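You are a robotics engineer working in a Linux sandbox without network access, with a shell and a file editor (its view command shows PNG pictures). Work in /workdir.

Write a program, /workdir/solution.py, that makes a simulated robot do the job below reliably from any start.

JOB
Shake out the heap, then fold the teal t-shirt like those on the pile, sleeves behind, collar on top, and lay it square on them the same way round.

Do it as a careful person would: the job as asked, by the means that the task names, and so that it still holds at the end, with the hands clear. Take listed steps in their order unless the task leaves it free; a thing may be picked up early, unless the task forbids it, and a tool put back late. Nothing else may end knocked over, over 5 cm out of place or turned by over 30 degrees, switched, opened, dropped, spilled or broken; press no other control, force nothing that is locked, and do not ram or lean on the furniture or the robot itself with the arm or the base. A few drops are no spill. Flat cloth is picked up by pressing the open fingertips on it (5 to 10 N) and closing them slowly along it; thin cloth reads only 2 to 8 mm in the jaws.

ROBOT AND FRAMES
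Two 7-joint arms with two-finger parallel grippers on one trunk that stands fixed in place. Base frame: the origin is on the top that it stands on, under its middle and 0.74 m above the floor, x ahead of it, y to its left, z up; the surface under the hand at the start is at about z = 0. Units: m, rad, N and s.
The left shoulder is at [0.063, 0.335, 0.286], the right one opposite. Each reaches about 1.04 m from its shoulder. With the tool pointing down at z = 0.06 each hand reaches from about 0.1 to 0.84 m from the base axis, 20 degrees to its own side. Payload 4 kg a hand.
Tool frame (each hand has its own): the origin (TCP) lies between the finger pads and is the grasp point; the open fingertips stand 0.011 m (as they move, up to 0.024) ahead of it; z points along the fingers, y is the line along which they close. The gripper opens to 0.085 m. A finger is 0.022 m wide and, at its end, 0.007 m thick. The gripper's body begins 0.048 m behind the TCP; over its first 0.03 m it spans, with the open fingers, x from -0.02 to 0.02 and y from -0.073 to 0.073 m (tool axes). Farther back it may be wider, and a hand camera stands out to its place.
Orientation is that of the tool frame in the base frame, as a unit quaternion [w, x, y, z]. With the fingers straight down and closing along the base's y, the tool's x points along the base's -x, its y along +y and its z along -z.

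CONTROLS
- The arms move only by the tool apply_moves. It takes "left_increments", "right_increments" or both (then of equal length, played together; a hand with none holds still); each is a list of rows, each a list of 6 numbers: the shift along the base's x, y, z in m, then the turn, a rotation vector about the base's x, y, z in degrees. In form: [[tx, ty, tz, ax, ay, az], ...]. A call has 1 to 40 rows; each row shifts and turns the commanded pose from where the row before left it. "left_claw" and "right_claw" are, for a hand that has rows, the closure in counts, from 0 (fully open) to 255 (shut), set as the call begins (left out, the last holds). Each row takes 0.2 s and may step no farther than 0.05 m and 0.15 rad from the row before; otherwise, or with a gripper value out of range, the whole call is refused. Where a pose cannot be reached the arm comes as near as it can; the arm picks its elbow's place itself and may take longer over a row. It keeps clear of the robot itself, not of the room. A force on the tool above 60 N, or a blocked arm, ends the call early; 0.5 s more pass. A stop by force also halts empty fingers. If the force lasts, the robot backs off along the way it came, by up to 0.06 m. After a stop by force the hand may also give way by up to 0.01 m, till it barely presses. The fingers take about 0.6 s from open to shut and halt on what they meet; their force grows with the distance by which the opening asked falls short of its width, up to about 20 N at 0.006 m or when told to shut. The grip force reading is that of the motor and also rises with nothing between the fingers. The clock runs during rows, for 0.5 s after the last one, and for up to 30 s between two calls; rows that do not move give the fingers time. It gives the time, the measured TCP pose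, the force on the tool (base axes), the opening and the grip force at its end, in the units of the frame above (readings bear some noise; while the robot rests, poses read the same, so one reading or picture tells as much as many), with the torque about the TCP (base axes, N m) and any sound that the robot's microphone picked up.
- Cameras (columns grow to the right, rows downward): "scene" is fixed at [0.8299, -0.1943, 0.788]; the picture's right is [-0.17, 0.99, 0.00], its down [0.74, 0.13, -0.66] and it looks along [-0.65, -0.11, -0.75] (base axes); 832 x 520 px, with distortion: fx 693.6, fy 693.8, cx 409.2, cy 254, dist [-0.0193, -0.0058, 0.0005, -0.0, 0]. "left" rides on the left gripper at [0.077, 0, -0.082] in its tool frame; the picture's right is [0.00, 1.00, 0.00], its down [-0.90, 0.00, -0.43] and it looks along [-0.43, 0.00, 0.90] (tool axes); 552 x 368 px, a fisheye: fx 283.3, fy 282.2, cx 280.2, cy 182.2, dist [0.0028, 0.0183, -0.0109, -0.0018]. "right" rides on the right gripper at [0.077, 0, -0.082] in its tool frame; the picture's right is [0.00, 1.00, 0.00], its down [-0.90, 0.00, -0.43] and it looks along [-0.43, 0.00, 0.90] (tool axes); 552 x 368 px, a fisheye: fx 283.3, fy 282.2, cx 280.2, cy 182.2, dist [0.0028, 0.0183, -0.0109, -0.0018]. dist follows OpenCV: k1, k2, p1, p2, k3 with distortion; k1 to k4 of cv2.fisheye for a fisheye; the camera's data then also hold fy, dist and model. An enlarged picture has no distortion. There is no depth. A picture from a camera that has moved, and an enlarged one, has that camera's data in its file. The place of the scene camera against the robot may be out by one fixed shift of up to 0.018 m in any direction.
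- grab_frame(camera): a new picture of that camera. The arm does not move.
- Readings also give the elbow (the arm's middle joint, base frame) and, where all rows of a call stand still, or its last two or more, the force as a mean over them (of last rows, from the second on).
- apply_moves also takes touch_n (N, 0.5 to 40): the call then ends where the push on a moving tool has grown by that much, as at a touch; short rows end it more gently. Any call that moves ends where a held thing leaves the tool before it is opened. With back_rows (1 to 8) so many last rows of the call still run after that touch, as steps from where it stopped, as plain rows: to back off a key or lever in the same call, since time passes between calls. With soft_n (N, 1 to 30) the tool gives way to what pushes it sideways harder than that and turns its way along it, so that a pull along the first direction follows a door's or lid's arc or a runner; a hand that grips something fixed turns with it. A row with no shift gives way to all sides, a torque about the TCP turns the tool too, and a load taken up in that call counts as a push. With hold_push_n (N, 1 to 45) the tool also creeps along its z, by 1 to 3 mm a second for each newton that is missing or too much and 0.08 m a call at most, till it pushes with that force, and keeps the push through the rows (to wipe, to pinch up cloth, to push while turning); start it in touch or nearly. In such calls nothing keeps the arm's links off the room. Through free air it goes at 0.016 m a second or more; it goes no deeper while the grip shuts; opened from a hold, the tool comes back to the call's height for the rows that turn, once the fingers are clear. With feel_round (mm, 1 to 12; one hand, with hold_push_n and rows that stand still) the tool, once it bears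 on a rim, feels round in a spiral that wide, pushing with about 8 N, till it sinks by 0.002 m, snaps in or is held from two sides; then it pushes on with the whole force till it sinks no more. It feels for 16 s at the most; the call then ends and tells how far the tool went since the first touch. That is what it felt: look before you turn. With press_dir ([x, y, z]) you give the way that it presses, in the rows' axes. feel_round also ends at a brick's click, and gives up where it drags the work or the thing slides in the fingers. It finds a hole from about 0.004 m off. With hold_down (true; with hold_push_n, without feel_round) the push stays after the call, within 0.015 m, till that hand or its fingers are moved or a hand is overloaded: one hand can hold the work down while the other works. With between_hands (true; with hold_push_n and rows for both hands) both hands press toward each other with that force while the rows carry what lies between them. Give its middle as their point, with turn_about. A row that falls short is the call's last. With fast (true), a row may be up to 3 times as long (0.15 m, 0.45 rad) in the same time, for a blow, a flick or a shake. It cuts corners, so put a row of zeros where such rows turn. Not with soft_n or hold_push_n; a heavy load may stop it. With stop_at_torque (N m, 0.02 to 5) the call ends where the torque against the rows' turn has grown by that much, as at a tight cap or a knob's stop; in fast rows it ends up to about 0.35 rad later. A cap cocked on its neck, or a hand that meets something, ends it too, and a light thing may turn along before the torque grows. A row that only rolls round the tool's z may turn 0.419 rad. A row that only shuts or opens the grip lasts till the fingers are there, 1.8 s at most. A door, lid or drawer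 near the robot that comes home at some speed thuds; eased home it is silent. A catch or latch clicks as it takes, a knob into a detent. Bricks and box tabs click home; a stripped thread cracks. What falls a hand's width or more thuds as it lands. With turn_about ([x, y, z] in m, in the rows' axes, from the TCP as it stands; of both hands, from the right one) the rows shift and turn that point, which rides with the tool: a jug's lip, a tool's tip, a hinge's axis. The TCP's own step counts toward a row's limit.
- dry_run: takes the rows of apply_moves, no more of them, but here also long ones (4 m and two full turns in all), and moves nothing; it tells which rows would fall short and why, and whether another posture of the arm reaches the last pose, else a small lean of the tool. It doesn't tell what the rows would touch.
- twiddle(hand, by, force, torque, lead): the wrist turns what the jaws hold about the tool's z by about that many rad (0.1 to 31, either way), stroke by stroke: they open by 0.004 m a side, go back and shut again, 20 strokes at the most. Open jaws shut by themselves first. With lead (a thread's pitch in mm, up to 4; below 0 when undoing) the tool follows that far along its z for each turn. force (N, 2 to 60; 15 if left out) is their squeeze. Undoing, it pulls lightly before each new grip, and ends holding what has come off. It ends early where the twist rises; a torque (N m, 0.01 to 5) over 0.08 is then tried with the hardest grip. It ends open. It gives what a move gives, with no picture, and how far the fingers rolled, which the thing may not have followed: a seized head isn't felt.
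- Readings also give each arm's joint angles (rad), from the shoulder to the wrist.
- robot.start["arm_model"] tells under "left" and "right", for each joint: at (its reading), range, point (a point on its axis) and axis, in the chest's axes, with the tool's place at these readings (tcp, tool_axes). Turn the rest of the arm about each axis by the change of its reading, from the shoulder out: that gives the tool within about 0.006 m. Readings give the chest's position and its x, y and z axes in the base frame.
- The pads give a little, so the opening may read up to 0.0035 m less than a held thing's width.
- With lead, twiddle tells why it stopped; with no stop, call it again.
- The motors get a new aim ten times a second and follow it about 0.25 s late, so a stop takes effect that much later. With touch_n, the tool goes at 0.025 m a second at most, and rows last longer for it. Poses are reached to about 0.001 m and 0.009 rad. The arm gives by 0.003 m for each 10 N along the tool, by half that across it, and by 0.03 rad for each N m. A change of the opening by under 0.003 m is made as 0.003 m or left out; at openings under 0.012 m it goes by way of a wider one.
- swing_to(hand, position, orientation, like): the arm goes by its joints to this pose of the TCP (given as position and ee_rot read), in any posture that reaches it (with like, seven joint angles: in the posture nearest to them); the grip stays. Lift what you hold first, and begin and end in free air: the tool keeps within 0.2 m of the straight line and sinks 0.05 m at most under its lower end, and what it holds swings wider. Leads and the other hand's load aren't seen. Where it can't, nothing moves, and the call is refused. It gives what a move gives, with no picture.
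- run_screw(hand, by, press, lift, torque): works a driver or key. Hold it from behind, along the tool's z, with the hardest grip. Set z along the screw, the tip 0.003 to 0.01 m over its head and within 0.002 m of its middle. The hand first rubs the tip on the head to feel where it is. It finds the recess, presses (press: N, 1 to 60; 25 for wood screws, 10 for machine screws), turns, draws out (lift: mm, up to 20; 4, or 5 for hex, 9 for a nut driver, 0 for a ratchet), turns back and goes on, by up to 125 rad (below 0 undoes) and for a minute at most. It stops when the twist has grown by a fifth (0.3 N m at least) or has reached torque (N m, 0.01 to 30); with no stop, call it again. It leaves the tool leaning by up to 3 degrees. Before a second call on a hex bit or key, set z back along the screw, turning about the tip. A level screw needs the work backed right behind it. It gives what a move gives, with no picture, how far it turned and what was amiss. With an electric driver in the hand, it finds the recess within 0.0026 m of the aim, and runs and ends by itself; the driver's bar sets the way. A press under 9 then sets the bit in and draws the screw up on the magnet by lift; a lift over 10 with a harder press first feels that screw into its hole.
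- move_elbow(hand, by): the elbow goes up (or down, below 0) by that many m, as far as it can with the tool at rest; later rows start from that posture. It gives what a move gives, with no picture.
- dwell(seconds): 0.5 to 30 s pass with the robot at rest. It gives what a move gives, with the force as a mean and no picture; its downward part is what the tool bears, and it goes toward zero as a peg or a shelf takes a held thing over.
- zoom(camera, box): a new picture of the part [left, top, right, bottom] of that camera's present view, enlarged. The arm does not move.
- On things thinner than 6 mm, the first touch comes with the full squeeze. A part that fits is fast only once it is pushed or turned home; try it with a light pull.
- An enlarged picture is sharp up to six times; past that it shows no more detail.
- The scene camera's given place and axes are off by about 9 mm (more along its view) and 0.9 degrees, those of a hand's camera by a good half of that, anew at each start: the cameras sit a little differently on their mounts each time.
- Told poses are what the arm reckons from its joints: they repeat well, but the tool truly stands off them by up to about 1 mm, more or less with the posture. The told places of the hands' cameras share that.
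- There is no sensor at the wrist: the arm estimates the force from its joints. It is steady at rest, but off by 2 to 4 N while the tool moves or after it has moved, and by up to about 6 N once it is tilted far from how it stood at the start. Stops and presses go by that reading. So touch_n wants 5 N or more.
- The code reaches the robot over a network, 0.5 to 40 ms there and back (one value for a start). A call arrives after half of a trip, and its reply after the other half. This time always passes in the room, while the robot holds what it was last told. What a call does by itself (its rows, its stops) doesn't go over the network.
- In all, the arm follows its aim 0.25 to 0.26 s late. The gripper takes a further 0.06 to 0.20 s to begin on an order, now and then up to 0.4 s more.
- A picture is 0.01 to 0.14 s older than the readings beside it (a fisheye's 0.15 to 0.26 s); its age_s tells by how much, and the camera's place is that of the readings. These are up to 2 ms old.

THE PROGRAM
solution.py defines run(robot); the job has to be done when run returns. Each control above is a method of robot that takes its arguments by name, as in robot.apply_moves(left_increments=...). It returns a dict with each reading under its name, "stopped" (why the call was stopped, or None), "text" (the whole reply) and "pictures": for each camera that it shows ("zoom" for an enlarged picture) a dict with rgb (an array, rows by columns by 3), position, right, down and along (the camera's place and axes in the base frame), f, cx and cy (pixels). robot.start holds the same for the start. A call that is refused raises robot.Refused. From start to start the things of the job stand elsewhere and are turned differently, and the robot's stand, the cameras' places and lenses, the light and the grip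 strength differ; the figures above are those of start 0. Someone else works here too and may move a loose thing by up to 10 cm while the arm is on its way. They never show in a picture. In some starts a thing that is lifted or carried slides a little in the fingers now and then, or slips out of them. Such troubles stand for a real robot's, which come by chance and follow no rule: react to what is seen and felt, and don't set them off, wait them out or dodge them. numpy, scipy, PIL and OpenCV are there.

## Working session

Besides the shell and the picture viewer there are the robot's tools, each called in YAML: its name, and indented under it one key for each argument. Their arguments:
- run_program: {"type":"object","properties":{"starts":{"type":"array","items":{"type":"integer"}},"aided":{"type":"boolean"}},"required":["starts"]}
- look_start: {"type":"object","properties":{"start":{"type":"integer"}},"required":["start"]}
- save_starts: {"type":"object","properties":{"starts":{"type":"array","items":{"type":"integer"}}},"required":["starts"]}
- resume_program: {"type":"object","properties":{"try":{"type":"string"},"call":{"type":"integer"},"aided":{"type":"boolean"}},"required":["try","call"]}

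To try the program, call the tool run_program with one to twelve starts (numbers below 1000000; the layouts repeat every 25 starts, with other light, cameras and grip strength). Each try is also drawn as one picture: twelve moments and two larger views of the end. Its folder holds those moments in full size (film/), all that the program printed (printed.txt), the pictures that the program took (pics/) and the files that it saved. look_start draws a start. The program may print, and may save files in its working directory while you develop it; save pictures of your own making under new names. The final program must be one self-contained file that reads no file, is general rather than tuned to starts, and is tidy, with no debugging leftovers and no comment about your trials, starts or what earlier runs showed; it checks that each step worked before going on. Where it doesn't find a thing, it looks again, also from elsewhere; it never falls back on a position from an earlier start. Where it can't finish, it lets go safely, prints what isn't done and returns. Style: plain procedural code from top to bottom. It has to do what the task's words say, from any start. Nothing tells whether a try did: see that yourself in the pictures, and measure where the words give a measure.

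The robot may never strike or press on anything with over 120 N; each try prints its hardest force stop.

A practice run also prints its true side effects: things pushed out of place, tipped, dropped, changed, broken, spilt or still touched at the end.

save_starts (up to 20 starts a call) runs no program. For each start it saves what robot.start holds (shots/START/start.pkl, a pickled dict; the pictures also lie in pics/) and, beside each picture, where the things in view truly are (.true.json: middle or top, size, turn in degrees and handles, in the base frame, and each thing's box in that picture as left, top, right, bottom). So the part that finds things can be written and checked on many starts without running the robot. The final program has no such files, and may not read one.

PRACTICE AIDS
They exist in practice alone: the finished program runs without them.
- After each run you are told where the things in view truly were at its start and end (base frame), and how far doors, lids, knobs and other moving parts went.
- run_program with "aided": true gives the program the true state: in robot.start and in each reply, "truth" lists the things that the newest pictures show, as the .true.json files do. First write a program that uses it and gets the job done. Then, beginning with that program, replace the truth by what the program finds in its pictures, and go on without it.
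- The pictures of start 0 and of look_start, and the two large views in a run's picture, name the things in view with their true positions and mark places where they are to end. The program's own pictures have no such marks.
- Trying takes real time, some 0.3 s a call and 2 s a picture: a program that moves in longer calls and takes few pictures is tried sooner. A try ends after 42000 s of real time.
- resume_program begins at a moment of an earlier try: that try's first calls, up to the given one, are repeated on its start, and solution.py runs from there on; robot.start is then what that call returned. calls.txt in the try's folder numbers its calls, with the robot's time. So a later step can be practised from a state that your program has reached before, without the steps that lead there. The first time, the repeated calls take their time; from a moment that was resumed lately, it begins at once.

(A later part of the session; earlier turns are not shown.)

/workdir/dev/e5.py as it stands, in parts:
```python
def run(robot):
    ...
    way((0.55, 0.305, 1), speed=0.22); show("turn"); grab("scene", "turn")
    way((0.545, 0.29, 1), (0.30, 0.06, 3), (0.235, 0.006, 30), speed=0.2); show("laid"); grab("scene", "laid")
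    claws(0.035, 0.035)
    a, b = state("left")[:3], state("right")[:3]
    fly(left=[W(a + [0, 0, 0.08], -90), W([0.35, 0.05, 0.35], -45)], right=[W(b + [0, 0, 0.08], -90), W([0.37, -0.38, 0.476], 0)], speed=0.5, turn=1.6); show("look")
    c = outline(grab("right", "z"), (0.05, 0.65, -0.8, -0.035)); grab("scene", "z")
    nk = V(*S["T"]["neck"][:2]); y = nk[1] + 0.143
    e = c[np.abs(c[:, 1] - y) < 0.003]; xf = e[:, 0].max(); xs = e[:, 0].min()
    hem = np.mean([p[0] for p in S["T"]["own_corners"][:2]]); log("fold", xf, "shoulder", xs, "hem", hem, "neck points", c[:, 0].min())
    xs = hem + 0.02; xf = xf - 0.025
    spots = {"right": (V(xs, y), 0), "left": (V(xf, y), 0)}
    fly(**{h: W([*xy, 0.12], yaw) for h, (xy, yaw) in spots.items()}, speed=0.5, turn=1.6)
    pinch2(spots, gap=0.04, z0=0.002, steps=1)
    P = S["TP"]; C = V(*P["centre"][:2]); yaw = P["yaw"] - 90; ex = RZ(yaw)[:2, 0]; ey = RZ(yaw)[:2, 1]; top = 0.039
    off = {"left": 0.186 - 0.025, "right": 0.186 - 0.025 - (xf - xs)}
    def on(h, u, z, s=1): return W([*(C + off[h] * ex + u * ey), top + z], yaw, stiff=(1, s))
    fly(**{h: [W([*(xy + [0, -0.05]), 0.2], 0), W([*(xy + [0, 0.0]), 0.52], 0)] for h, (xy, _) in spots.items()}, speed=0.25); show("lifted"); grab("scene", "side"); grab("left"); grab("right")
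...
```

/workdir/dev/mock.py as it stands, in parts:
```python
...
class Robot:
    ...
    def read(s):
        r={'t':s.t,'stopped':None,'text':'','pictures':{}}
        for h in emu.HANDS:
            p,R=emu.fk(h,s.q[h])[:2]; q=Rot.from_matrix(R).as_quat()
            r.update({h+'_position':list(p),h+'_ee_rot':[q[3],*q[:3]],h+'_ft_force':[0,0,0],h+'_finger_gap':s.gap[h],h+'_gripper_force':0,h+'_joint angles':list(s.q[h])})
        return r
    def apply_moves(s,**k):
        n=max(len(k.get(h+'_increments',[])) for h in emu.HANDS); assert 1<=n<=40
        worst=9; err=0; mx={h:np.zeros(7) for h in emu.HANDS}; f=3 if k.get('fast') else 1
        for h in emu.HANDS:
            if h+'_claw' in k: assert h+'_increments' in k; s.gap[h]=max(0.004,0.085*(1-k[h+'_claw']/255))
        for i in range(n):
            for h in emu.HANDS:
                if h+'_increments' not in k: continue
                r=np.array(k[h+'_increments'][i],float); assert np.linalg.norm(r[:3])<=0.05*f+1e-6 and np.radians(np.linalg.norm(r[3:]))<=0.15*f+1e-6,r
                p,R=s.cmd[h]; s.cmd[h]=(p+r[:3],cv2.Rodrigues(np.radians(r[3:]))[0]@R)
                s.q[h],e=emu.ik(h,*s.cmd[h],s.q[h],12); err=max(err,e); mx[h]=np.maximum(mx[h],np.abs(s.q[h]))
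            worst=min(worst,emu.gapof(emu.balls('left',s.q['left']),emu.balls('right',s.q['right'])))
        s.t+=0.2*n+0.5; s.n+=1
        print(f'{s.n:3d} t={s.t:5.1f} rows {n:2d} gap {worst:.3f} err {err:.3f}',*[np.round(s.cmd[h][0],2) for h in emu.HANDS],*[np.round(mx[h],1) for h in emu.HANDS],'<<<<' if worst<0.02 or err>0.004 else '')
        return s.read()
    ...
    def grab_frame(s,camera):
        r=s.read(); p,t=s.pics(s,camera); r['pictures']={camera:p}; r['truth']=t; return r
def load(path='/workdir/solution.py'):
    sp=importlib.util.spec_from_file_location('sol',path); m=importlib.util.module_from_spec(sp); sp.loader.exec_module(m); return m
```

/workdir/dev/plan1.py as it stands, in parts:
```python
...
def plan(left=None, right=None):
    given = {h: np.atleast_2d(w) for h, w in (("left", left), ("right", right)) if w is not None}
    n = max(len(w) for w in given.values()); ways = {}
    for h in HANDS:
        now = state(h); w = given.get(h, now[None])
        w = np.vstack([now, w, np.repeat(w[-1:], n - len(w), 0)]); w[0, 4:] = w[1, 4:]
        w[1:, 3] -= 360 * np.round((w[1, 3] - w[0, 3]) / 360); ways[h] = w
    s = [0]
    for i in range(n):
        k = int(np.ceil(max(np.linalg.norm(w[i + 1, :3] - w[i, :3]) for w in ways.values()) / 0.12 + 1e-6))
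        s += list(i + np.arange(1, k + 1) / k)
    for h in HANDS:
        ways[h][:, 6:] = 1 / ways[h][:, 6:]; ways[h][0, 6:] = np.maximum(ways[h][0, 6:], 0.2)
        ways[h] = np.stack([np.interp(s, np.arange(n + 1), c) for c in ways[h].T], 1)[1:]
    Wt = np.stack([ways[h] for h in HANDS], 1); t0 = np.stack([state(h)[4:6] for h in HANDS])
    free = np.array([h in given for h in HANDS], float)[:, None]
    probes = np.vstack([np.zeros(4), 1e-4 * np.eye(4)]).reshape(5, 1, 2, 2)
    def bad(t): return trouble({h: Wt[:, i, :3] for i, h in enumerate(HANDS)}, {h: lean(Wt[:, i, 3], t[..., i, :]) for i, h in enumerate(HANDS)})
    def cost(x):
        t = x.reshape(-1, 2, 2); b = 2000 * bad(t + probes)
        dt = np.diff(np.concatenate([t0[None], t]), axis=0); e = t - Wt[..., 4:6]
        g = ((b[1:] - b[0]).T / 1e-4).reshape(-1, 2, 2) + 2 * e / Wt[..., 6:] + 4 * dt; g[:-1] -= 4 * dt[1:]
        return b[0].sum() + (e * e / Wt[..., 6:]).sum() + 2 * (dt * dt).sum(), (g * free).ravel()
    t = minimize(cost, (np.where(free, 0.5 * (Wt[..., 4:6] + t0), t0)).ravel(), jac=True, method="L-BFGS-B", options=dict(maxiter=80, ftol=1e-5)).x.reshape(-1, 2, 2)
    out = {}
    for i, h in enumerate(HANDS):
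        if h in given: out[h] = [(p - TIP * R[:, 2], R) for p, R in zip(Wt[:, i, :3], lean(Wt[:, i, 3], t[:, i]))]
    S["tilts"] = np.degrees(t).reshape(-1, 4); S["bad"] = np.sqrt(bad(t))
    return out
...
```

View /workdir/pics/m.png

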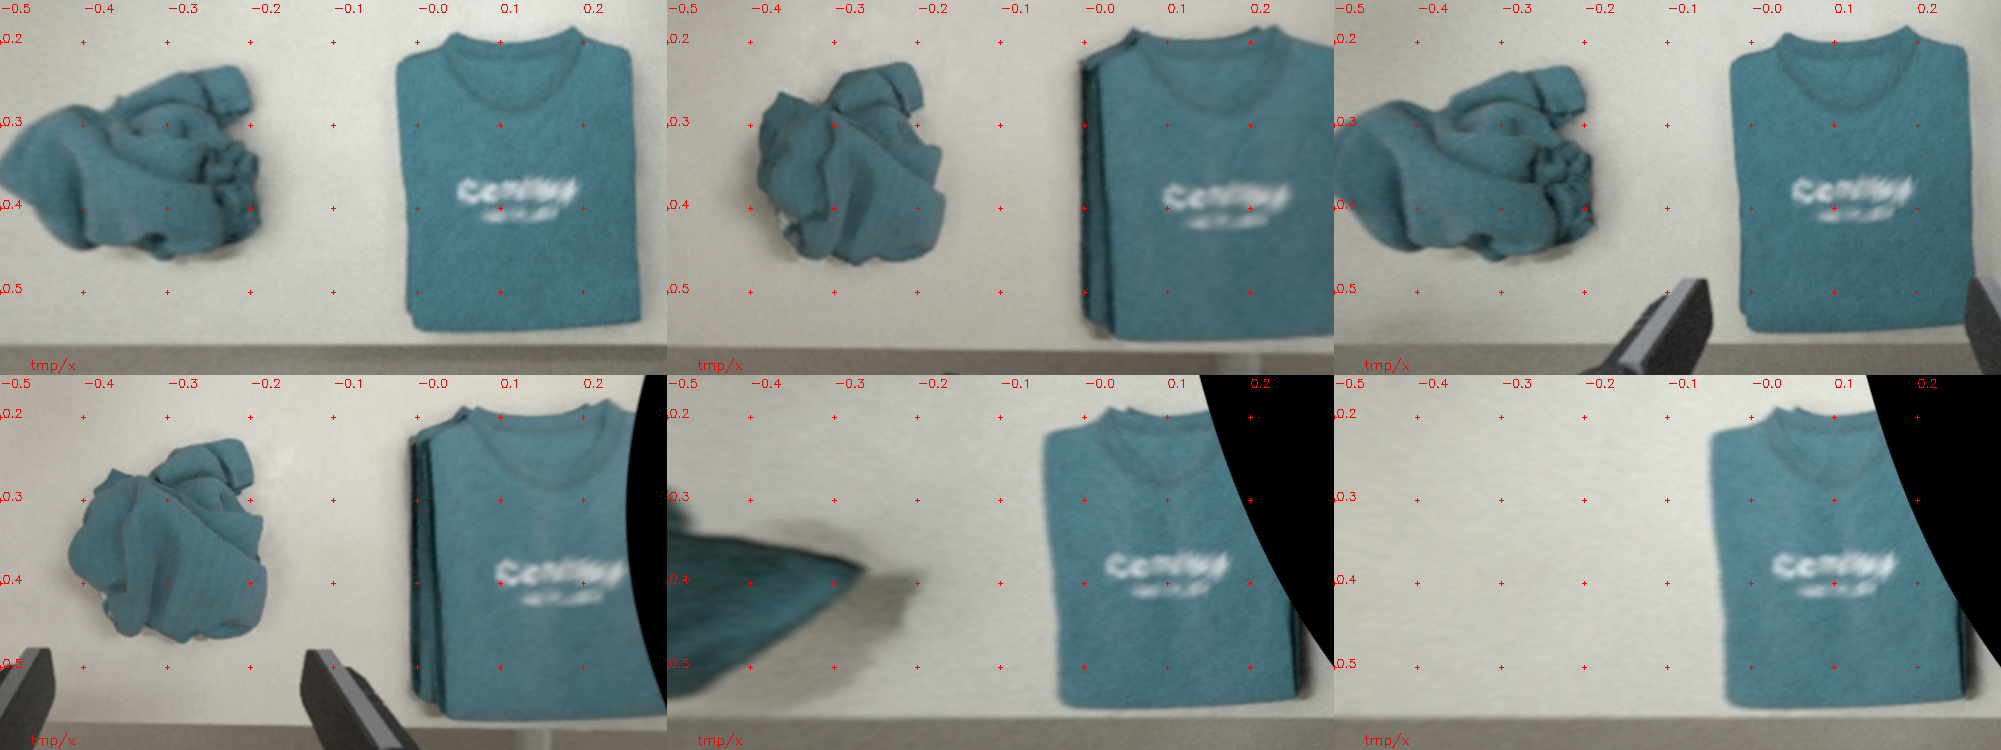

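```bash
mkdir -p /workdir/src; cd /workdir/src; cat > a_motion.py <<'EOF'
"""Shake out a heaped t-shirt, fold it like those on the pile and lay it square on them.

1. Find the pile, and use its print to true up the right hand's camera.
2. Lift the shirt by a tip, shake it, take its lowest corner too and draw it flat over the table's edge.
3. Lift it by the shoulders and lay it front up with its lower half tucked under.
4. Lift it along one side fold and lay it on the pile so that both sides and sleeves come under it.
Every step is checked in a picture or in the fingers, and is done again where it failed.
"""
import cv2
import numpy as np
from scipy.ndimage import gaussian_filter1d
from scipy.optimize import least_squares, minimize
from scipy.spatial.transform import Rotation

HANDS = ("left", "right")
OTHER = {"left": "right", "right": "left"}
SIDE = {"left": 1, "right": -1}
OPEN = 0.085            # full opening of the jaws
TIP = 0.024             # shut fingertips ahead of the TCP
HELD = 0.0012           # smallest opening that means cloth in the jaws

# Balls (x, y, z in the tool frame, radius) that cover a hand, and the radii of those along the arm.
HAND_BALLS = np.array([[0, 0, 0, .02], [0, .04, -.06, .025], [0, -.04, -.06, .025], [0, 0, -.11, .045],
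                       [0, 0, -.16, .047], [0, 0, -.21, .047], [0, 0, -.26, .05], [.077, 0, -.09, .025],
                       [.06, .025, -.15, .025], [.06, -.025, -.15, .025]])
RADII = np.r_[[0.05] * 3, [0.058] * 7, [0.052] * 5, HAND_BALLS[:, 3]]

# The plan view into which all pictures are redrawn: rows run along x, columns along y.
CELL = 0.002
PLAN = np.stack(np.meshgrid(np.arange(-0.1, 0.75, CELL), np.arange(-0.9, 0.7, CELL), indexing="ij"), -1)

# The cut of a t-shirt.
SHIRT_LENGTH = 0.637    # collar tips to hem
PRINT_DEPTH = 0.205     # collar tips to the middle of the chest print
SHOULDER = 0.148        # collar tip to the place where a shoulder is held
HALF_YOKE = np.array([[0.041, 0.017], [0.077, 0], [0.100, 0.017], [0.138, 0.030], [0.176, 0.043], [0.211, 0.057]])

rig = {}                # the robot, its last reply, its commanded poses and what has been measured


# ---------------------------------------------------------------- geometry

def unit(v):
    return v / (np.linalg.norm(v, axis=-1, keepdims=True) + 1e-12)


def turn(vector):
    return Rotation.from_rotvec(vector).as_matrix()


def turn_between(before, after):
    return Rotation.from_matrix(after @ before.T).as_rotvec()


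def bearing(v):
    return np.degrees(np.arctan2(v[1], v[0]))


def axes(yaw):
    """Rows: the level direction with this bearing, and the one to its left."""
    c, s = np.cos(np.radians(yaw)), np.sin(np.radians(yaw))
    return np.array([[c, s], [-s, c]])


def near_angle(angle, wanted, period=360):
    return angle - period * np.round((angle - wanted) / period)


def excess(v):
    return np.maximum(v, 0) ** 2


# ---------------------------------------------------------------- moving

def at(x, y, z, yaw, lean=0, firm=1):
    """A waypoint of the fingertips. yaw is the bearing of the hand's camera side, lean the wanted lean
    of the fingers toward it, firm how strongly they are kept upright in the direction they close in."""
    return np.array([x, y, z, yaw, np.radians(lean), 0, 1 / min(firm, 3), 1 / firm])


def tool_axes(yaw, lean):
    """Tool orientations for yaws and leans (toward the camera side, and across it)."""
    c, s = np.cos(np.radians(yaw)), np.sin(np.radians(yaw))
    x, y = np.stack([c, s, 0 * c], -1), np.stack([s, -c, 0 * c], -1)
    tilt = lean[..., :1] * y - lean[..., 1:] * x
    return turn(tilt.reshape(-1, 3)).reshape(tilt.shape + (3,)) @ np.stack([x, y, np.cross(x, y)], -1)


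def where(hand):
    """The commanded pose of a hand as a waypoint."""
    tcp, frame = rig["aim"][hand]
    normal = np.cross([0, 0, -1], frame[:, 2])
    tilt = unit(normal) * np.arctan2(np.linalg.norm(normal), -frame[2, 2])
    upright = turn(-tilt) @ frame
    return np.r_[tcp + TIP * frame[:, 2], bearing(upright[:, 0]), tilt @ upright[:, 1], -tilt @ upright[:, 0], 1, 1]


def outward(hand, point):
    """Bearing of a point from an arm's shoulder: the yaw at which its wrist is untwisted there."""
    return bearing(np.asarray(point)[:2] - rig["shoulder"][hand][:2])


def read_aims():
    for hand in HANDS:
        w, x, y, z = rig["reply"][hand + "_ee_rot"]
        rig["aim"][hand] = np.array(rig["reply"][hand + "_position"]), Rotation.from_quat([x, y, z, w]).as_matrix()


def arm_balls(hand, tips, frames):
    """Centres of balls along an arm with its elbow up, and how far the poses strain its joints."""
    upper, fore, palm = rig["links"]
    shoulder = rig["shoulder"][hand]
    tcp = tips - TIP * frames[..., 2]
    wrist = tcp - palm * frames[..., 2]
    line = unit(wrist - shoulder)
    reach = np.linalg.norm(wrist - shoulder, axis=-1)
    cos = np.clip((upper ** 2 + reach ** 2 - fore ** 2) / (2 * upper * reach), -1, 0.999)[..., None]
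    elbow = shoulder + upper * (cos * line + np.sqrt(1 - cos ** 2) * unit([0, 0, 1] - line * line[..., 2:]))
    bend = np.arccos(np.clip((unit(wrist - elbow) * frames[..., 2]).sum(-1), -1, 1))
    strain = (excess(reach - (upper + fore - 0.02)) + excess(0.265 - reach) + 0.05 * excess(bend - 1.9)
              + 0.2 * excess(0.13 - reach * np.hypot(line[..., 0], line[..., 1])))
    foot = shoulder * [1, 1, 0] + np.outer([0.04, 0.12, 0.2], [0, 0, 1])
    balls = [np.broadcast_to(foot, wrist.shape[:-1] + (3, 3)),
             shoulder + np.linspace(0, 1, 7)[:, None] * (elbow - shoulder)[..., None, :],
             elbow[..., None, :] + np.linspace(0.2, 1, 5)[:, None] * (wrist - elbow)[..., None, :],
             tcp[..., None, :] + HAND_BALLS[:, :3] @ np.swapaxes(frames, -1, -2)]
    return np.concatenate(balls, -2), strain


def crowding(path, leans):
    """For each step of a path: squared lack of reach, and of room between the arms and to the mast."""
    balls, total = [], 0
    for i, hand in enumerate(HANDS):
        p, strain = arm_balls(hand, path[:, i, :3], tool_axes(path[:, i, 3], leans[..., i, :]))
        own = np.linalg.norm(p[..., 15:, None, :] - p[..., None, :7, :], axis=-1) - RADII[15:, None] - RADII[:7]
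        total = total + strain + excess(0.02 - own).sum((-1, -2))
        total = total + excess(RADII + 0.075 - np.hypot(p[..., 0] + 0.01, p[..., 1])).sum(-1)
        balls.append(p)
    room = np.linalg.norm(balls[0][..., :, None, :] - balls[1][..., None, :, :], axis=-1) - RADII[:, None] - RADII
    return total + excess(0.035 - room).sum((-1, -2))


def plan(ways):
    """Tool poses along the waypoints, with the hands leant just enough to reach and to clear each other."""
    count = max(len(way) for way in ways.values())
    corners = []
    for hand in HANDS:
        way = [where(hand)] + list(ways.get(hand, []))
        way = np.array(way + way[-1:] * (count + 1 - len(way)))
        way[0, 6:] = np.maximum(way[1, 6:], 0.2)
        way[:, 3] = [near_angle(point[3], outward(hand, point)) for point in way]
        corners.append(way)
    corners = np.stack(corners, 1)
    path = []
    for a, b in zip(corners, corners[1:]):
        steps = int(max(np.linalg.norm((b - a)[:, :3], axis=1).max() / 0.12, np.abs(b - a)[:, 3].max() / 60)) + 1
        path += [a + (b - a) * (k + 1) / steps for k in range(steps)]
    path = np.array(path)
    first = corners[0, :, 4:6]
    moving = np.array([[hand in ways] for hand in HANDS])
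    probes = np.vstack([np.zeros(4), 1e-4 * np.eye(4)]).reshape(5, 1, 2, 2)

    def cost(flat):
        leans = flat.reshape(-1, 2, 2)
        crowd = 2000 * crowding(path, leans + probes)
        change = np.diff(np.concatenate([first[None], leans]), axis=0)
        off = leans - path[..., 4:6]
        slope = ((crowd[1:] - crowd[0]).T / 1e-4).reshape(-1, 2, 2) + 2 * off / path[..., 6:] + 4 * change
        slope[:-1] -= 4 * change[1:]
        return crowd[0].sum() + (off ** 2 / path[..., 6:]).sum() + 2 * (change ** 2).sum(), (slope * moving).ravel()

    guess = np.where(moving, (path[..., 4:6] + first) / 2, first)
    leans = minimize(cost, guess.ravel(), jac=True, method="L-BFGS-B", options={"maxiter": 80, "ftol": 1e-5}).x
    leans = leans.reshape(-1, 2, 2)
    if crowding(path, leans).max() > 0.025 ** 2:
        raise RuntimeError("the arms have no room for a move")
    return {hand: [(tip - TIP * frame[:, 2], frame)
                   for tip, frame in zip(path[:, i, :3], tool_axes(path[:, i, 3], leans[:, i]))]
            for i, hand in enumerate(HANDS) if hand in ways}


def play(rows, gaps=None, fast=False):
    """Send rows to the robot; raises where the call is stopped or falls short."""
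    claws = {hand + "_claw": int(round(255 * (1 - gap / OPEN))) for hand, gap in (gaps or {}).items()}
    for i in range(0, len(next(iter(rows.values()))), 40):
        part = {hand + "_increments": np.array(own[i:i + 40], float).tolist() for hand, own in rows.items()}
        reply = rig["reply"] = rig["robot"].apply_moves(**part, **claws, fast=fast)
        if reply["stopped"] or any("out of reach" in key for key in reply):
            read_aims()
            raise RuntimeError(reply["stopped"] or "a hand fell short of its aim")


def follow(poses, speed, gaps=None):
    """Move the tools through poses together, at an even speed with a soft start and end."""
    poses = {hand: [rig["aim"][hand]] + way for hand, way in poses.items()}
    spin = min(max(3.5 * speed, 0.7), 1.8)
    spans = np.max([[max(np.linalg.norm(b[0] - a[0]) / speed, np.linalg.norm(turn_between(a[1], b[1])) / spin)
                     for a, b in zip(way, way[1:])] for way in poses.values()], axis=0) / 0.2 + 1e-6
    shares = np.ones(int(np.ceil(spans.sum())))
    if len(shares) > 3:
        shares = np.r_[0.5, shares[1:], 0.5]
    marks = np.interp(np.cumsum(shares) / shares.sum() * spans.sum(), np.r_[0, np.cumsum(spans)], range(len(spans) + 1))
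    rows = {hand: [] for hand in poses}
    for hand, way in poses.items():
        last = way[0]
        for mark in marks:
            i = min(int(mark), len(spans) - 1)
            a, b = way[i:i + 2]
            pose = a[0] + (mark - i) * (b[0] - a[0]), turn((mark - i) * turn_between(a[1], b[1])) @ a[1]
            rows[hand].append(np.r_[pose[0] - last[0], np.degrees(turn_between(last[1], pose[1]))])
            last = pose
    size = np.array(list(rows.values()))
    fast = np.linalg.norm(size[..., :3], axis=-1).max() > 0.0499 or np.linalg.norm(size[..., 3:], axis=-1).max() > 8.5
    play(rows, gaps, bool(fast))
    rig["aim"].update({hand: way[-1] for hand, way in poses.items()})


def move(ways, speed=0.45, gaps=None):
    follow(plan(ways), speed, gaps)


def set_jaws(gaps):
    play({hand: [np.zeros(6)] for hand in gaps}, gaps)


def holds(hand):
    return HELD < rig["reply"][hand + "_finger_gap"] < 0.025


def pinch(spots, gap, height=0.0):
    """Press the open fingertips on the cloth at each hand's (x, y, yaw) and shut them along it."""
    def pressing(hand, opening):
        frame = rig["aim"][hand][1]
        ahead = TIP - 0.013 * (max(opening - 0.008, 0) / 0.077) ** 2
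        tip = np.r_[spots[hand][:2], height - 0.001 + 0.011 * abs(frame[2, 0]) + opening / 2 * abs(frame[2, 1])]
        return [(tip - ahead * frame[:, 2], frame)]

    move({hand: [at(x, y, height + 0.13, yaw, firm=3)] for hand, (x, y, yaw) in spots.items()},
         gaps=dict.fromkeys(spots, gap))
    move({hand: [at(x, y, height + 0.06, yaw, firm=30), at(x, y, height + 0.012, yaw, firm=300)]
          for hand, (x, y, yaw) in spots.items()}, 0.2)
    follow({hand: pressing(hand, gap) for hand in spots}, 0.045)
    follow({hand: pressing(hand, 0) for hand in spots}, 0.2, dict.fromkeys(spots, 0))
    if not all(holds(hand) for hand in spots):
        let_go(spots)
        raise RuntimeError("the fingers shut on nothing")


def let_go(hands, gap=0.04):
    """Open the jaws and rise clear of the cloth."""
    set_jaws(dict.fromkeys(hands, gap))
    move({hand: [at(*where(hand)[:2], max(where(hand)[2], 0.15), where(hand)[3], firm=3)] for hand in hands}, 0.3)


def parked(hand):
    return at(0.36, 0.42, 0.3, 0) if hand == "left" else at(0.3, -0.72, 0.3, -90)

EOF
cat > b_see.py <<'EOF'

# ---------------------------------------------------------------- seeing

def pixels(picture, points, mount=np.zeros(6)):
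    """Where points show in a hand's fisheye picture; mount is the camera's shift and turn on its mount."""
    frame = np.array([picture["right"], picture["down"], picture["along"]])
    local = ((points - np.array(picture["position"])) @ frame.T - mount[:3]) @ turn(mount[3:])
    radius = np.hypot(local[..., 0], local[..., 1]) + 1e-12
    angle = np.arctan2(radius, local[..., 2])
    bent = angle * np.polyval(np.r_[picture["dist"][::-1], 1], np.minimum(angle, 1.2) ** 2)
    return local[..., :2] * (bent / radius)[..., None] * [picture["f"], picture["fy"]] + [picture["cx"], picture["cy"]]


def take_picture(hand):
    return dict(rig["robot"].grab_frame(camera=hand)["pictures"][hand], hand=hand)


def plan_view(picture, height):
    """The picture redrawn as seen from straight above, true for things at this height."""
    points = np.dstack([PLAN, np.full(PLAN.shape[:2], height)])
    uv = pixels(picture, points, rig["mount"][picture["hand"]]).astype(np.float32)
    return cv2.remap(picture["rgb"], uv[..., 0], uv[..., 1], cv2.INTER_LINEAR).astype(np.float32)


def disc(radius):
    return cv2.getStructuringElement(cv2.MORPH_ELLIPSE, (2 * round(radius / CELL) + 1,) * 2)


def teal_patches(view, region=True):
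    """Filled masks of the teal things in a plan view, largest first."""
    colour = cv2.GaussianBlur(view, (0, 0), 0.7)
    teal = (colour[..., 1:].min(-1) - colour[..., 0]) / (colour.sum(-1) + 30) > 0.05
    teal = cv2.morphologyEx((teal & region).astype(np.uint8), cv2.MORPH_OPEN, disc(CELL))
    rims = sorted(cv2.findContours(teal, cv2.RETR_EXTERNAL, cv2.CHAIN_APPROX_NONE)[0], key=cv2.contourArea)[::-1]
    return [cv2.drawContours(np.zeros_like(teal), [rim], 0, 1, -1) for rim in rims
            if cv2.contourArea(rim) * CELL ** 2 > 0.002]


def outline(patch):
    """The rim of a patch, anticlockwise, with one point a cell."""
    rim = max(cv2.findContours(patch, cv2.RETR_EXTERNAL, cv2.CHAIN_APPROX_NONE)[0], key=len)[:, 0]
    rim = gaussian_filter1d(PLAN[rim[:, 1], rim[:, 0]], 1.2, axis=0, mode="wrap")
    if cv2.contourArea(rim.astype(np.float32), True) < 0:
        rim = rim[::-1]
    run_of = np.r_[0, np.cumsum(np.linalg.norm(np.diff(rim, axis=0), axis=1))]
    return np.stack([np.interp(np.arange(0, run_of[-1], CELL), run_of, column) for column in rim.T], 1)


def find_print(view, patch):
    """The white chest print on a patch as two points on its long axis, right one first, or None."""
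    inside = cv2.erode(patch, disc(0.012)) > 0
    if not inside.any():
        return None
    red = view[..., 0]
    cloth, brightest = np.median(red[inside]), np.percentile(red[inside], 99.7)
    if brightest < 1.45 * cloth:
        return None
    white = np.clip((red - cloth) / (brightest - cloth) - 0.3, 0, 0.5) * inside
    count, labels = cv2.connectedComponents(cv2.dilate((white > 0.1).astype(np.uint8), disc(0.012)))
    for label in sorted(range(1, count), key=lambda k: -white[labels == k].sum())[:3]:
        points, weights = PLAN[labels == label], white[labels == label]
        middle = np.average(points, axis=0, weights=weights)
        spread, directions = np.linalg.eigh(np.cov(points.T, aweights=weights, bias=True))
        if 0.006 ** 2 < spread[0] < 0.024 ** 2 and 0.028 ** 2 < spread[1] < 0.055 ** 2:
            arm = directions[:, 1] * np.sqrt(spread[1]) * (1 if directions[1, 1] > 0 else -1)
            return np.array([middle - arm, middle + arm])
    return None


def find_pile(picture, height):
    """The teal oblong with a print on it: its middle, yaw (from collar to fold), length, width and print."""
    view = plan_view(picture, height)
    for patch in teal_patches(view):
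        rim, mark = outline(patch), find_print(view, patch)
        _, sides, angle = cv2.minAreaRect(rim.astype(np.float32))
        if mark is None or patch.sum() * CELL ** 2 < 0.8 * np.prod(sides) or not 0.2 < min(sides) <= max(sides) < 0.45:
            continue
        yaw = near_angle(angle, bearing(mark[1] - mark[0]) - 90, 90)
        along, across = axes(yaw) @ (rim - mark.mean(0)).T
        left, right = (np.median(across[(abs(along) < 0.12) & (across * side > 0)]) for side in (1, -1))
        collar, fold = along.min(), np.median(along[(abs(across) < 0.1) & (along > 0)])
        middle = mark.mean(0) + np.array([collar + fold, left + right]) / 2 @ axes(yaw)
        return {"middle": middle, "yaw": yaw, "length": fold - collar, "width": left - right, "top": height,
                "print": mark, "near": rim[:, 1].min()}
    return None


def true_up_camera(pictures, height):
    """Fit the right camera's seat to views of the pile's print from all round; gives the pile's height."""
    seen = []
    for picture in pictures:
        view = plan_view(picture, height)
        for patch in teal_patches(view):
            mark = find_print(view, patch)
            if mark is not None and np.linalg.norm(mark - rig["pile"]["print"], axis=1).max() < 0.05:
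                seen.append((picture, pixels(picture, np.c_[mark, [height] * 2])))
    if len(seen) < 4:
        return None

    def misfit(x):
        mark = np.c_[x[6:10].reshape(2, 2), [x[10]] * 2]
        off = np.array([pixels(picture, mark, x[:6]) - uv for picture, uv in seen])
        return np.r_[off.mean(1).ravel() / 0.4, (off[:, 1] - off[:, 0]).ravel() / 1.5, x[:3] / 0.004, x[3:6] / 0.008]

    fit = least_squares(misfit, np.r_[np.zeros(6), rig["pile"]["print"].ravel(), height], x_scale=0.01)
    if np.abs(fit.fun).max() > 5:
        return None
    rig["mount"]["right"] = fit.x[:6]
    return fit.x[10]


def find_table_edge(picture):
    """x of the table's far edge: where its bright top ends, beside the pile."""
    x, y = PLAN[:, 0, 0], PLAN[0, :, 1]
    red = plan_view(picture, 0)[:, (y < rig["pile"]["near"] - 0.03) & (y > -0.65), 0]
    light = np.percentile(red, 60, axis=1)
    in_view = np.roll(red.min(1) > 0, -5) & (x > rig["pile"]["middle"][0] + 0.05)
    return x[np.argmin(gaussian_filter1d(light, 1.5, order=1) * in_view)]


def beside_pile():
    """Mask of the part of the plan view in which the shirt is worked on."""
    behind = PLAN[..., 0] < rig["pile"]["middle"][0] - rig["pile"]["length"] / 2 - 0.04
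    return (PLAN[..., 1] > -0.85) & ((PLAN[..., 1] < rig["pile"]["near"] - 0.015) | behind)


def grip_on_tip(patch, tip):
    """(x, y, yaw) for pinching a tip of cloth: a little inside it, closing where the cloth is narrowest."""
    cloth = PLAN[patch > 0]
    spot = cloth[np.linalg.norm(cloth - tip, axis=1) < 0.042].mean(0)
    near = cloth[np.linalg.norm(cloth - spot, axis=1) < 0.06] - spot
    yaw = min(range(0, 180, 10), key=lambda a: np.exp(-(near @ axes(a)[0] / 0.02) ** 2).sum())
    return spot[0], spot[1], yaw


def find_tip(patch):
    """The point of a patch that stands out farthest from its bulk, on the table and clear of the pile."""
    depth = cv2.distanceTransform(patch, cv2.DIST_L2, 5) * CELL
    bulk = depth >= min(0.05, 0.8 * depth.max())
    free = (PLAN[..., 0] < rig["edge"] - 0.015) & (PLAN[..., 1] < rig["pile"]["near"] - 0.04) & (PLAN[..., 1] > -0.73)
    for foot in (rig["shoulder"]["right"][:2], np.zeros(2)):
        free &= np.linalg.norm(PLAN - foot, axis=-1) > 0.17
    score = (1 + cv2.distanceTransform((~bulk).astype(np.uint8), cv2.DIST_L2, 5)) * patch * free
    return PLAN.reshape(-1, 2)[score.argmax()] if score.any() else None


def find_yoke(rim, reach=5):
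    """Indices of the two collar tips on an outline that shows the neck and both shoulders, or None.
    reach is how many points of HALF_YOKE beyond the neck have to match on each side."""
    count = len(rim)
    before, after = unit(rim - np.roll(rim, 7, 0)), unit(np.roll(rim, -7, 0) - rim)
    bend = np.arctan2(before[:, 0] * after[:, 1] - before[:, 1] * after[:, 0], (before * after).sum(1))
    tips = np.flatnonzero((bend > 0.5) & (bend >= np.max([np.roll(bend, k) for k in range(-6, 7)], axis=0)))
    half = HALF_YOKE[:reach + 1]
    shape = np.vstack([half[::-1] * [-1, 1], [[0, 0.022]], half]) @ [1, 1j]
    steps = np.round(np.array([0, 0.03, 0.07, 0.11, SHOULDER])[:reach] / CELL).astype(int)
    best, least = None, 0.0026 * reach
    for a in tips:
        for b in a + (tips - a) % count:
            if not 0.13 < (b - a) * CELL < 0.21:
                continue
            points = rim[np.r_[a - steps[::-1], a + (b - a) * np.arange(1, 4) // 4, b + steps] % count] @ [1, 1j]
            points, model = points - points.mean(), shape - shape.mean()
            points = points * np.exp(-1j * np.angle(points @ model.conj()))
            dip = (points[reach + 1] - (points[reach - 1] + points[reach + 3]) / 2).imag
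            misfit = np.sqrt(np.mean(np.abs(points - model) ** 2))
            if dip > 0.008 and misfit < least:
                best, least = (a, b), misfit
    return best


def find_shoulders(patch):
    """Each hand's (x, y, yaw) for pinching a shoulder, or None where they don't both lie free."""
    rim = outline(patch)
    yoke = find_yoke(rim)
    if yoke is None:
        return None
    spots = []
    for i in (yoke[0] - round(SHOULDER / CELL), yoke[1] + round(SHOULDER / CELL)):
        yaw = bearing(rim[(i + 12) % len(rim)] - rim[(i - 12) % len(rim)])
        spots.append(np.r_[rim[i % len(rim)] + 0.01 * axes(yaw)[1], yaw])
    right, left = sorted(spots, key=lambda spot: spot[1])
    if max(left[0], right[0]) > rig["edge"] - 0.02 or left[1] - right[1] < 0.05:
        return None
    return {hand: (x, y, near_angle(yaw, bearing(right - left), 180)) for hand, (x, y, yaw) in zip(HANDS, (left, right))}


def find_half_fold(view, patch):
    """A shirt lying front up with its lower half under it: middle of the fold, yaw toward it and length."""
    mark = find_print(view, patch)
    if mark is None:
        return None
    rim, chest = outline(patch), mark.mean(0)
    yaw = bearing(mark[1] - mark[0]) - 90
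    along, across = axes(yaw) @ (rim - chest).T
    on_fold = (along > 0) & (abs(across) < 0.15)
    slope, depth = np.polyfit(across[on_fold], along[on_fold], 1)
    bow = np.abs(along[on_fold] - depth - slope * across[on_fold]).max()
    if abs(yaw) > 20 or bow > 0.015 or min(across.max(), -across.min()) < 0.19:
        return None
    yaw -= np.degrees(np.arctan(slope)) / 2
    collar = np.array([-PRINT_DEPTH, 0])
    yoke = find_yoke(rim, 2)
    if yoke is not None:
        seen = axes(yaw) @ (rim[np.array(yoke) % len(rim)].mean(0) - chest)
        collar = seen if np.linalg.norm(seen - collar) < 0.025 else collar
    return {"fold": chest + np.array([depth, collar[1] / 2]) @ axes(yaw), "yaw": yaw, "length": depth - collar[0],
            "skew": slope}

EOF
cat > c_job.py <<'EOF'

# ---------------------------------------------------------------- looking about

def look_down(y, height=0.46):
    """A picture from the right hand, high over the table at y, with the left arm out of the way."""
    move({"left": [parked("left") if y > -0.3 else at(0.38, 0.1, 0.3, -45)],
          "right": [at(0.355, y, height, 0, lean=12, firm=3)]}, 0.5, dict.fromkeys(HANDS, OPEN))
    return take_picture("right")


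def measure_pile(height):
    """Measure the pile from straight above, looking along the table until it shows."""
    last = [rig["pile"]["middle"][1]] if "pile" in rig else []
    for y in last + [0.1, -0.15, -0.4, 0.25]:
        pile = find_pile(look_down(y, 0.42), height)
        if pile and abs(pile["middle"][1] - y) > 0.05:
            pile = find_pile(look_down(min(pile["middle"][1], 0.25), 0.42), height)
        if pile:
            rig["pile"] = pile
            return
    raise RuntimeError("no pile of folded shirts is in sight")


def survey():
    """Find the pile and its height, true up the right camera, and find the table's edge."""
    for _ in range(3):
        measure_pile(0.04)
        pictures = [take_picture("right")]
        for yaw, lean, back, z in ((-30, 0, -0.03, 0.16), (60, 45, 0.16, 0.2), (150, 15, 0.0, 0.38)):
            move({"right": [at(*(rig["pile"]["print"].mean(0) - back * axes(yaw)[0]), z, yaw, lean, 3)]})
            pictures.append(take_picture("right"))
        pictures.append(look_down(-0.33))
        height = true_up_camera(pictures, 0.04)
        pile = height and find_pile(pictures[0], height)
        if pile:
            rig["pile"] = pile
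            rig["edge"] = find_table_edge(pictures[-1])
            return pictures[-1]
    raise RuntimeError("the views of the pile don't agree")


def see_shirt(picture):
    """Plan view and patch of the shirt beside the pile; the patch is None where there is none."""
    pile = find_pile(picture, rig["pile"]["top"])
    if pile:
        shift = (pile["print"] - rig["pile"]["print"]).mean(0)
        if 0.015 < np.linalg.norm(shift) < 0.15:
            rig["pile"].update(middle=rig["pile"]["middle"] + shift, near=rig["pile"]["near"] + shift[1],
                               print=pile["print"])
    view = plan_view(picture, 0.004)
    patches = teal_patches(view, beside_pile())
    return view, patches[0] if patches else None


# ---------------------------------------------------------------- shaking out

def pick_up(hand, x, y, yaw, height=0.0):
    """Take the shirt with one hand, with the other out of the way."""
    yaw = near_angle(yaw, outward(hand, (x, y)), 180)
    move({hand: [at(x, y, 0.25, yaw)], OTHER[hand]: [parked(OTHER[hand])]}, 0.5)
    pinch({hand: (x, y, yaw)}, 0.075, height + 0.002)


def shake(hand):
    """Lift the shirt clear of the table with the hand that holds it, and shake it till it hangs out."""
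    x, y, z = where(hand)[:3]
    top = np.array([0.38, -0.25])
    yaw = outward(hand, top)
    move({hand: [at(x, y, max(z, 0.2), yaw), at(*(top + [x, y]) / 2, max(z, 0.55), yaw), at(*top, 0.88, yaw, 70)],
          OTHER[hand]: [parked(OTHER[hand])]}, 0.35)
    jerk = np.array([0, 0, 0.1, 0, 0, 0])
    play({hand: [-jerk, 0 * jerk, jerk, 0 * jerk] * 3}, fast=True)


def take_lowest_corner(hand):
    """Trail the hanging shirt on the table and pinch its end with the other hand; gives the free span."""
    other, side = OTHER[hand], SIDE[hand]
    landing, y = (-0.47, min(rig["pile"]["near"] - 0.03, -0.06)) if hand == "left" else (-0.2, -0.56)
    watching = at(0.38, y - side * 0.47, 0.28, -side * 90, lean=-20)
    move({hand: [at(0.33, landing, 0.8, outward(hand, (0.33, landing)), 70)]}, 0.3)
    for z in (0.6, 0.45, 0.3):
        yaw = outward(hand, (0.38, y))
        move({hand: [at(0.35, (landing + y) / 2, z + 0.02, yaw, 40), at(0.38, y, z, yaw, 40)],
              other: [parked(other), watching]}, 0.24, {other: OPEN})
        patches = teal_patches(plan_view(take_picture(other), 0.008), beside_pile())
        if not patches:
            continue
        rim = outline(patches[0])
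        tip = rim[np.argmin(side * rim[:, 1])]
        trail = side * (y - tip[1])
        if trail > 0.11:
            spot_x, spot_y, yaw = grip_on_tip(patches[0], tip)
            pinch({other: (spot_x, spot_y, np.clip(near_angle(yaw, -90, 180), -130, -50))}, 0.065, 0.001)
            return min(z + trail - 0.08, 0.72)
    raise RuntimeError("no end of the shirt trails on the table")


def spread(span):
    """Stretch the shirt between the hands, lower it beyond the table's edge and draw it in flat."""
    edge = rig["edge"]
    left = min(rig["pile"]["near"] - 0.04, -0.1, span / 2 - 0.42)
    right = max(left - span, -0.82)
    path = [(edge - 0.07, 0.55), (edge + 0.11, 0.5), (edge + 0.11, 0.23), (edge - 0.07, 0.08), (0.26, 0.08), (0.15, 0.18)]
    ways = {}
    for hand, y, end in (("left", left, left), ("right", right, max(right, -0.72))):
        now = where(hand)
        first = at(0.43, (now[1] + y) / 2, max(now[2], 0.3), -80)
        ways[hand] = [first] + [at(x, y, z, -85) for x, z in path] + [at(0.165, end, 0.02, -85)]
    move({hand: way[:3] for hand, way in ways.items()}, 0.3)
    move({hand: way[3:] for hand, way in ways.items()}, 0.245)
    let_go(HANDS, 0.05)


def shake_out(hand):
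    shake(hand)
    spread(take_lowest_corner(hand))


# ---------------------------------------------------------------- folding

def fold_in_half(shoulders, longer):
    """Hang the shirt by its shoulders, lay its lower half down going out and the rest on it coming back.
    Gives the spots at which the shoulders then lie."""
    pinch(shoulders, 0.04)
    span = np.clip(np.linalg.norm(np.subtract(shoulders["left"], shoulders["right"])[:2]), 0.38, 0.42)
    middle = np.clip(rig["pile"]["near"] - 0.33, -0.47, -0.39)
    fold = rig["edge"] - 0.028
    upper = rig["pile"]["length"] + longer - 0.063
    lower = SHIRT_LENGTH - rig["pile"]["length"] - longer
    y = {hand: middle + SIDE[hand] * span / 2 for hand in HANDS}

    def both(*path):
        return {hand: [at(x, y[hand], z, -90, firm=firm) for x, z, firm in path] for hand in HANDS}

    ways = both((0.3, 0.6, 1), (fold - lower, 0.63, 1))
    move({hand: [at(*spot[:2], 0.2, spot[2])] + ways[hand] for hand, spot in shoulders.items()}, 0.3)
    set_jaws(dict.fromkeys(HANDS, 0))
    move(both((fold + 0.03, upper + 0.03, 1)), 0.2)
    move(both((fold - upper + 0.06, 0.06, 3), (fold - upper - 0.006, 0.006, 30)), 0.2)
    spots = {hand: (*where(hand)[:2], -90) for hand in HANDS}
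    let_go(HANDS, 0.035)
    return spots


def fold_to_length(shoulders):
    """Fold the lower half under, again if need be, till the shirt is as long as those on the pile."""
    longer = 0.0
    for attempt in range(3):
        spots = fold_in_half(shoulders, longer)
        view, patch = see_shirt(look_down(-0.39))
        half = find_half_fold(view, patch) if patch is not None else None
        if half is None:
            return None, patch
        lack = rig["pile"]["length"] + 0.004 - half["length"]
        if abs(lack) < 0.012 + 0.003 * attempt and abs(half["skew"]) < 0.09:
            break
        longer = np.clip(longer + 0.8 * lack, -0.04, 0.04)
        shoulders = find_shoulders(patch) or spots
    return half, patch


def fold_onto_pile(half):
    """Lift the shirt along its left side fold, so that this side hangs behind it, and lay it on the pile:
    the right sleeve and side first, then the front over them."""
    pile = rig["pile"]
    side = pile["width"] / 2 + 0.004
    hem = SHIRT_LENGTH - half["length"]
    from_fold = {"left": -0.025, "right": 0.022 - min(hem, half["length"] - 0.035)}
    spots = {hand: (*(half["fold"] + np.array([from_fold[hand], side]) @ axes(half["yaw"])), half["yaw"])
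             for hand in HANDS}
    pinch(spots, 0.04, 0.002)
    fold = (pile["length"] + half["length"]) / 4

    def both(*path):
        return {hand: [at(*(pile["middle"] + np.array([fold + from_fold[hand], across]) @ axes(pile["yaw"])),
                          pile["top"] + z, pile["yaw"], firm=firm) for across, z, firm in path] for hand in HANDS}

    ways = both((0.185 - side, 2 * side + 0.21, 1))
    move({hand: [at(x, y - 0.05, 0.2, yaw), at(x, y, 0.52, yaw)] + ways[hand] for hand, (x, y, yaw) in spots.items()},
         0.24)
    set_jaws(dict.fromkeys(HANDS, 0))
    move(both((-side - 0.022, 2 * side - 0.004, 1)), 0.18)
    move(both((-side - 0.012, 2 * side - 0.03, 1), (side - 0.072, 0.06, 3), (side - 0.017, 0.014, 30)), 0.18)
    let_go(HANDS, 0.03)


def lies_square():
    """Whether the pile, with the shirt on it, has kept its outline and shows the print in its place."""
    pile = rig["pile"]
    now = find_pile(look_down(pile["middle"][1], 0.42), pile["top"] + 0.01)
    if now is None:
        return False
    shift = np.abs(axes(pile["yaw"]) @ (now["middle"] - pile["middle"]))
    overhang = shift + np.array([now["length"] - pile["length"], now["width"] - pile["width"]]) / 2
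    return overhang.max() < 0.02 and np.abs(now["print"] - pile["print"]).max() < 0.025


def run(robot):
    model = robot.start["arm_model"]
    joints = {hand: np.array(model[hand]["point"]) + robot.start["chest position"] for hand in HANDS}
    chain = np.vstack([np.array(model["left"]["point"])[1::2], model["left"]["tcp"]])
    rig.clear()
    rig.update(robot=robot, reply=robot.start, aim={}, mount=dict.fromkeys(HANDS, np.zeros(6)),
               shoulder={hand: np.r_[joints[hand][0, :2], joints[hand][1, 2]] for hand in HANDS},
               links=np.linalg.norm(np.diff(chain, axis=0), axis=1))
    read_aims()
    _, patch = see_shirt(survey())
    pick_up("left", *grip_on_tip(patch, find_tip(patch)))
    shake_out("left")
    _, patch = see_shirt(look_down(-0.39))
    shoulders = find_shoulders(patch)
    if shoulders is None:
        print("no shoulders")
        return
    half, patch = fold_to_length(shoulders)
    if half is None:
        print("no half fold")
        return
    fold_onto_pile(half)
    print("square", lies_square())
EOF
cd /workdir; cat src/a_motion.py src/b_see.py src/c_job.py > src/sol.py; cd src; python3 - <<'EOF'
import pickle,sys,time
import numpy as np
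np.set_printoptions(precision=3,suppress=True,linewidth=200)
from sol import *
rig.update(mount=dict.fromkeys(HANDS,np.zeros(6)),shoulder={'left':np.array([.06,.33,.286]),'right':np.array([.06,-.33,.286])})
def P(f,h='right'):
    d=pickle.load(open('/workdir/runs/'+f,'rb')); return dict(d[0] if isinstance(d,tuple) else d,hand=h)
t=time.time()
rig['pile']=find_pile(P('004_start0/p001_left_.pkl','left'),0.039); print(rig['pile'],time.time()-t)
for f in ('004_start0/p002_right_.pkl','004_start0/p005_right_.pkl'):
    p=P(f); rig['edge']=find_table_edge(p); print('edge',rig['edge']); rig['edge']=0.568
    v,patch=see_shirt(p); tip=find_tip(patch); print(tip,grip_on_tip(patch,tip))
for s in (0,1,4,5):
    p=P(f'007_start{s}/p005_right_diag.pkl'); print(s,find_pile(p,0.039)); print('edge',find_table_edge(p))
    v,patch=see_shirt(p); print(find_shoulders(patch),find_tip(patch))
    rim=outline(patch); y=find_yoke(rim)
    if y:
        a,b=y; n=len(rim); A,B=rim[a%n],rim[b%n]; ax=axes(bearing(B-A))
        print((b-a)*CELL,(rim[np.r_[a-np.array([74,55,35,15,0]),a+(b-a)*np.arange(1,4)//4,b+np.array([0,15,35,55,74])]%n]-(A+B)/2).dot(ax.T).T)
    pa=teal_patches(plan_view(P(f'007_start{s}/p001_right_tip.pkl'),0.008),beside_pile())[0]; rim=outline(pa); print('trail',grip_on_tip(pa,rim[rim[:,1].argmin()]))
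for f in ('008_start0','009_start5'):
    v,patch=see_shirt(P(f+'/p006_right_z.pkl')); print(find_half_fold(v,patch),find_print(v,patch).mean(0),find_yoke(outline(patch),2),find_shoulders(patch))
    print(find_pile(P(f+'/p014_left_end.pkl','left'),0.049))
EOF
```

```text
{'middle': array([0.367, 0.125]), 'yaw': np.float64(2.6101255416870117), 'length': np.float64(0.33884621598744846), 'width': np.float64(0.2631360045458052), 'top': 0.039, 'print': array([[0.383, 0.088],
       [0.382, 0.163]]), 'near': np.float64(-0.013999999999999234)} 0.06632018089294434
edge 0.5720000000000006
[ 0.226 -0.21 ] (np.float64(0.24597350993377504), np.float64(-0.22047240618101457), 140)
edge 0.5720000000000006
[ 0.228 -0.212] (np.float64(0.24703433476394873), np.float64(-0.22352789699570724), 130)
0 {'middle': array([0.375, 0.103]), 'yaw': np.float64(1.7714285850524902), 'length': np.float64(0.3419368884926449), 'width': np.float64(0.28710043091104576), 'top': 0.039, 'print': array([[0.39 , 0.075],
       [0.389, 0.151]]), 'near': np.float64(-0.04176882189892991)}
edge 0.5760000000000006
{'left': (np.float64(0.20418910168243293), np.float64(-0.14536465811590632), np.float64(-25.892946229699305)), 'right': (np.float64(0.4671903984387647), np.float64(-0.45302696691029193), np.float64(-77.52994010018963))} [ 0.146 -0.088]
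0.16 [[-0.206 -0.172 -0.135 -0.099 -0.076 -0.04  -0.     0.039  0.076  0.1    0.136  0.173  0.207]
 [ 0.067  0.051  0.035  0.018  0.     0.015  0.019  0.014 -0.     0.018  0.034  0.051  0.066]]
trail (np.float64(0.4579792746113977), np.float64(-0.18509326424870404), 110)
1 {'middle': array([0.374, 0.09 ]), 'yaw': np.float64(-0.9447555541992188), 'length': np.float64(0.33374812840790696), 'width': np.float64(0.28095211212799764), 'top': 0.039, 'print': array([[0.387, 0.061],
       [0.389, 0.137]]), 'near': np.float64(-0.05599996663036325)}
edge 0.5400000000000006
None [ 0.15  -0.092]
trail (np.float64(0.3896182795698928), np.float64(-0.17129569892473054), 70)
4 {'middle': array([0.374, 0.098]), 'yaw': np.float64(0.5678634643554688), 'length': np.float64(0.33813945650241806), 'width': np.float64(0.28504059452466823), 'top': 0.039, 'print': array([[0.388, 0.071],
       [0.388, 0.147]]), 'near': np.float64(-0.045999999999999264)}
edge 0.5780000000000006
{'left': (np.float64(0.20088938982285406), np.float64(-0.13712398395783412), np.float64(-25.860559940712307)), 'right': (np.float64(0.46884065473616143), np.float64(-0.43992493423791273), np.float64(-76.0998958894776))} [ 0.146 -0.088]
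0.158 [[-0.205 -0.172 -0.135 -0.098 -0.075 -0.041 -0.001  0.039  0.075  0.1    0.136  0.173  0.208]
 [ 0.069  0.05   0.035  0.018 -0.     0.014  0.018  0.014 -0.     0.017  0.033  0.049  0.063]]
trail (np.float64(0.4573190348525458), np.float64(-0.1878176943699726), 110)
5 {'middle': array([0.375, 0.119]), 'yaw': np.float64(-0.0), 'length': np.float64(0.3497580402659456), 'width': np.float64(0.29800000000000026), 'top': 0.039, 'print': array([[0.389, 0.088],
       [0.391, 0.168]]), 'near': np.float64(-0.0339972036513005)}
edge 0.5780000000000006
{'left': (np.float64(0.19100762148568437), np.float64(-0.12317167497948549), np.float64(-23.856916508424973)), 'right': (np.float64(0.46592859548085624), np.float64(-0.4252972186455669), np.float64(-74.780567915398))} [ 0.148 -0.084]
0.16 [[-0.207 -0.173 -0.136 -0.1   -0.076 -0.04  -0.     0.039  0.076  0.101  0.138  0.175  0.21 ]
 [ 0.066  0.049  0.034  0.018 -0.     0.015  0.019  0.013 -0.     0.016  0.032  0.047  0.062]]
trail (np.float64(0.47610374639769454), np.float64(-0.18634005763688716), 100)
{'fold': array([ 0.489, -0.391]), 'yaw': np.float64(1.8371435434562424), 'length': np.float64(0.33236505209681066), 'skew': np.float64(0.03390545585855378)} [ 0.362 -0.395] None None
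{'middle': array([0.381, 0.143]), 'yaw': np.float64(2.3431992530822754), 'length': np.float64(0.3442761700384058), 'width': np.float64(0.2769946806279926), 'top': 0.049, 'print': array([[0.424, 0.105],
       [0.421, 0.18 ]]), 'near': np.float64(-0.003992152955181897)}
{'fold': array([ 0.496, -0.387]), 'yaw': np.float64(1.0000542939079002), 'length': np.float64(0.32461074901958253), 'skew': np.float64(-0.03847409114652668)} [ 0.373 -0.392] (np.int64(0), np.int64(75)) {'left': (np.float64(0.22188802268465826), np.float64(-0.2020028753175155), np.float64(-134.39377545184334)), 'right': (np.float64(0.2164633827410086), np.float64(-0.5981430432761432), np.float64(-112.84504209824645))}
{'middle': array([0.38 , 0.129]), 'yaw': np.float64(0.4406472146511078), 'length': np.float64(0.3465525653454883), 'width': np.float64(0.273885879823063), 'top': 0.049, 'print': array([[0.431, 0.088],
       [0.432, 0.164]]), 'near': np.float64(-0.011997203651300484)}
```

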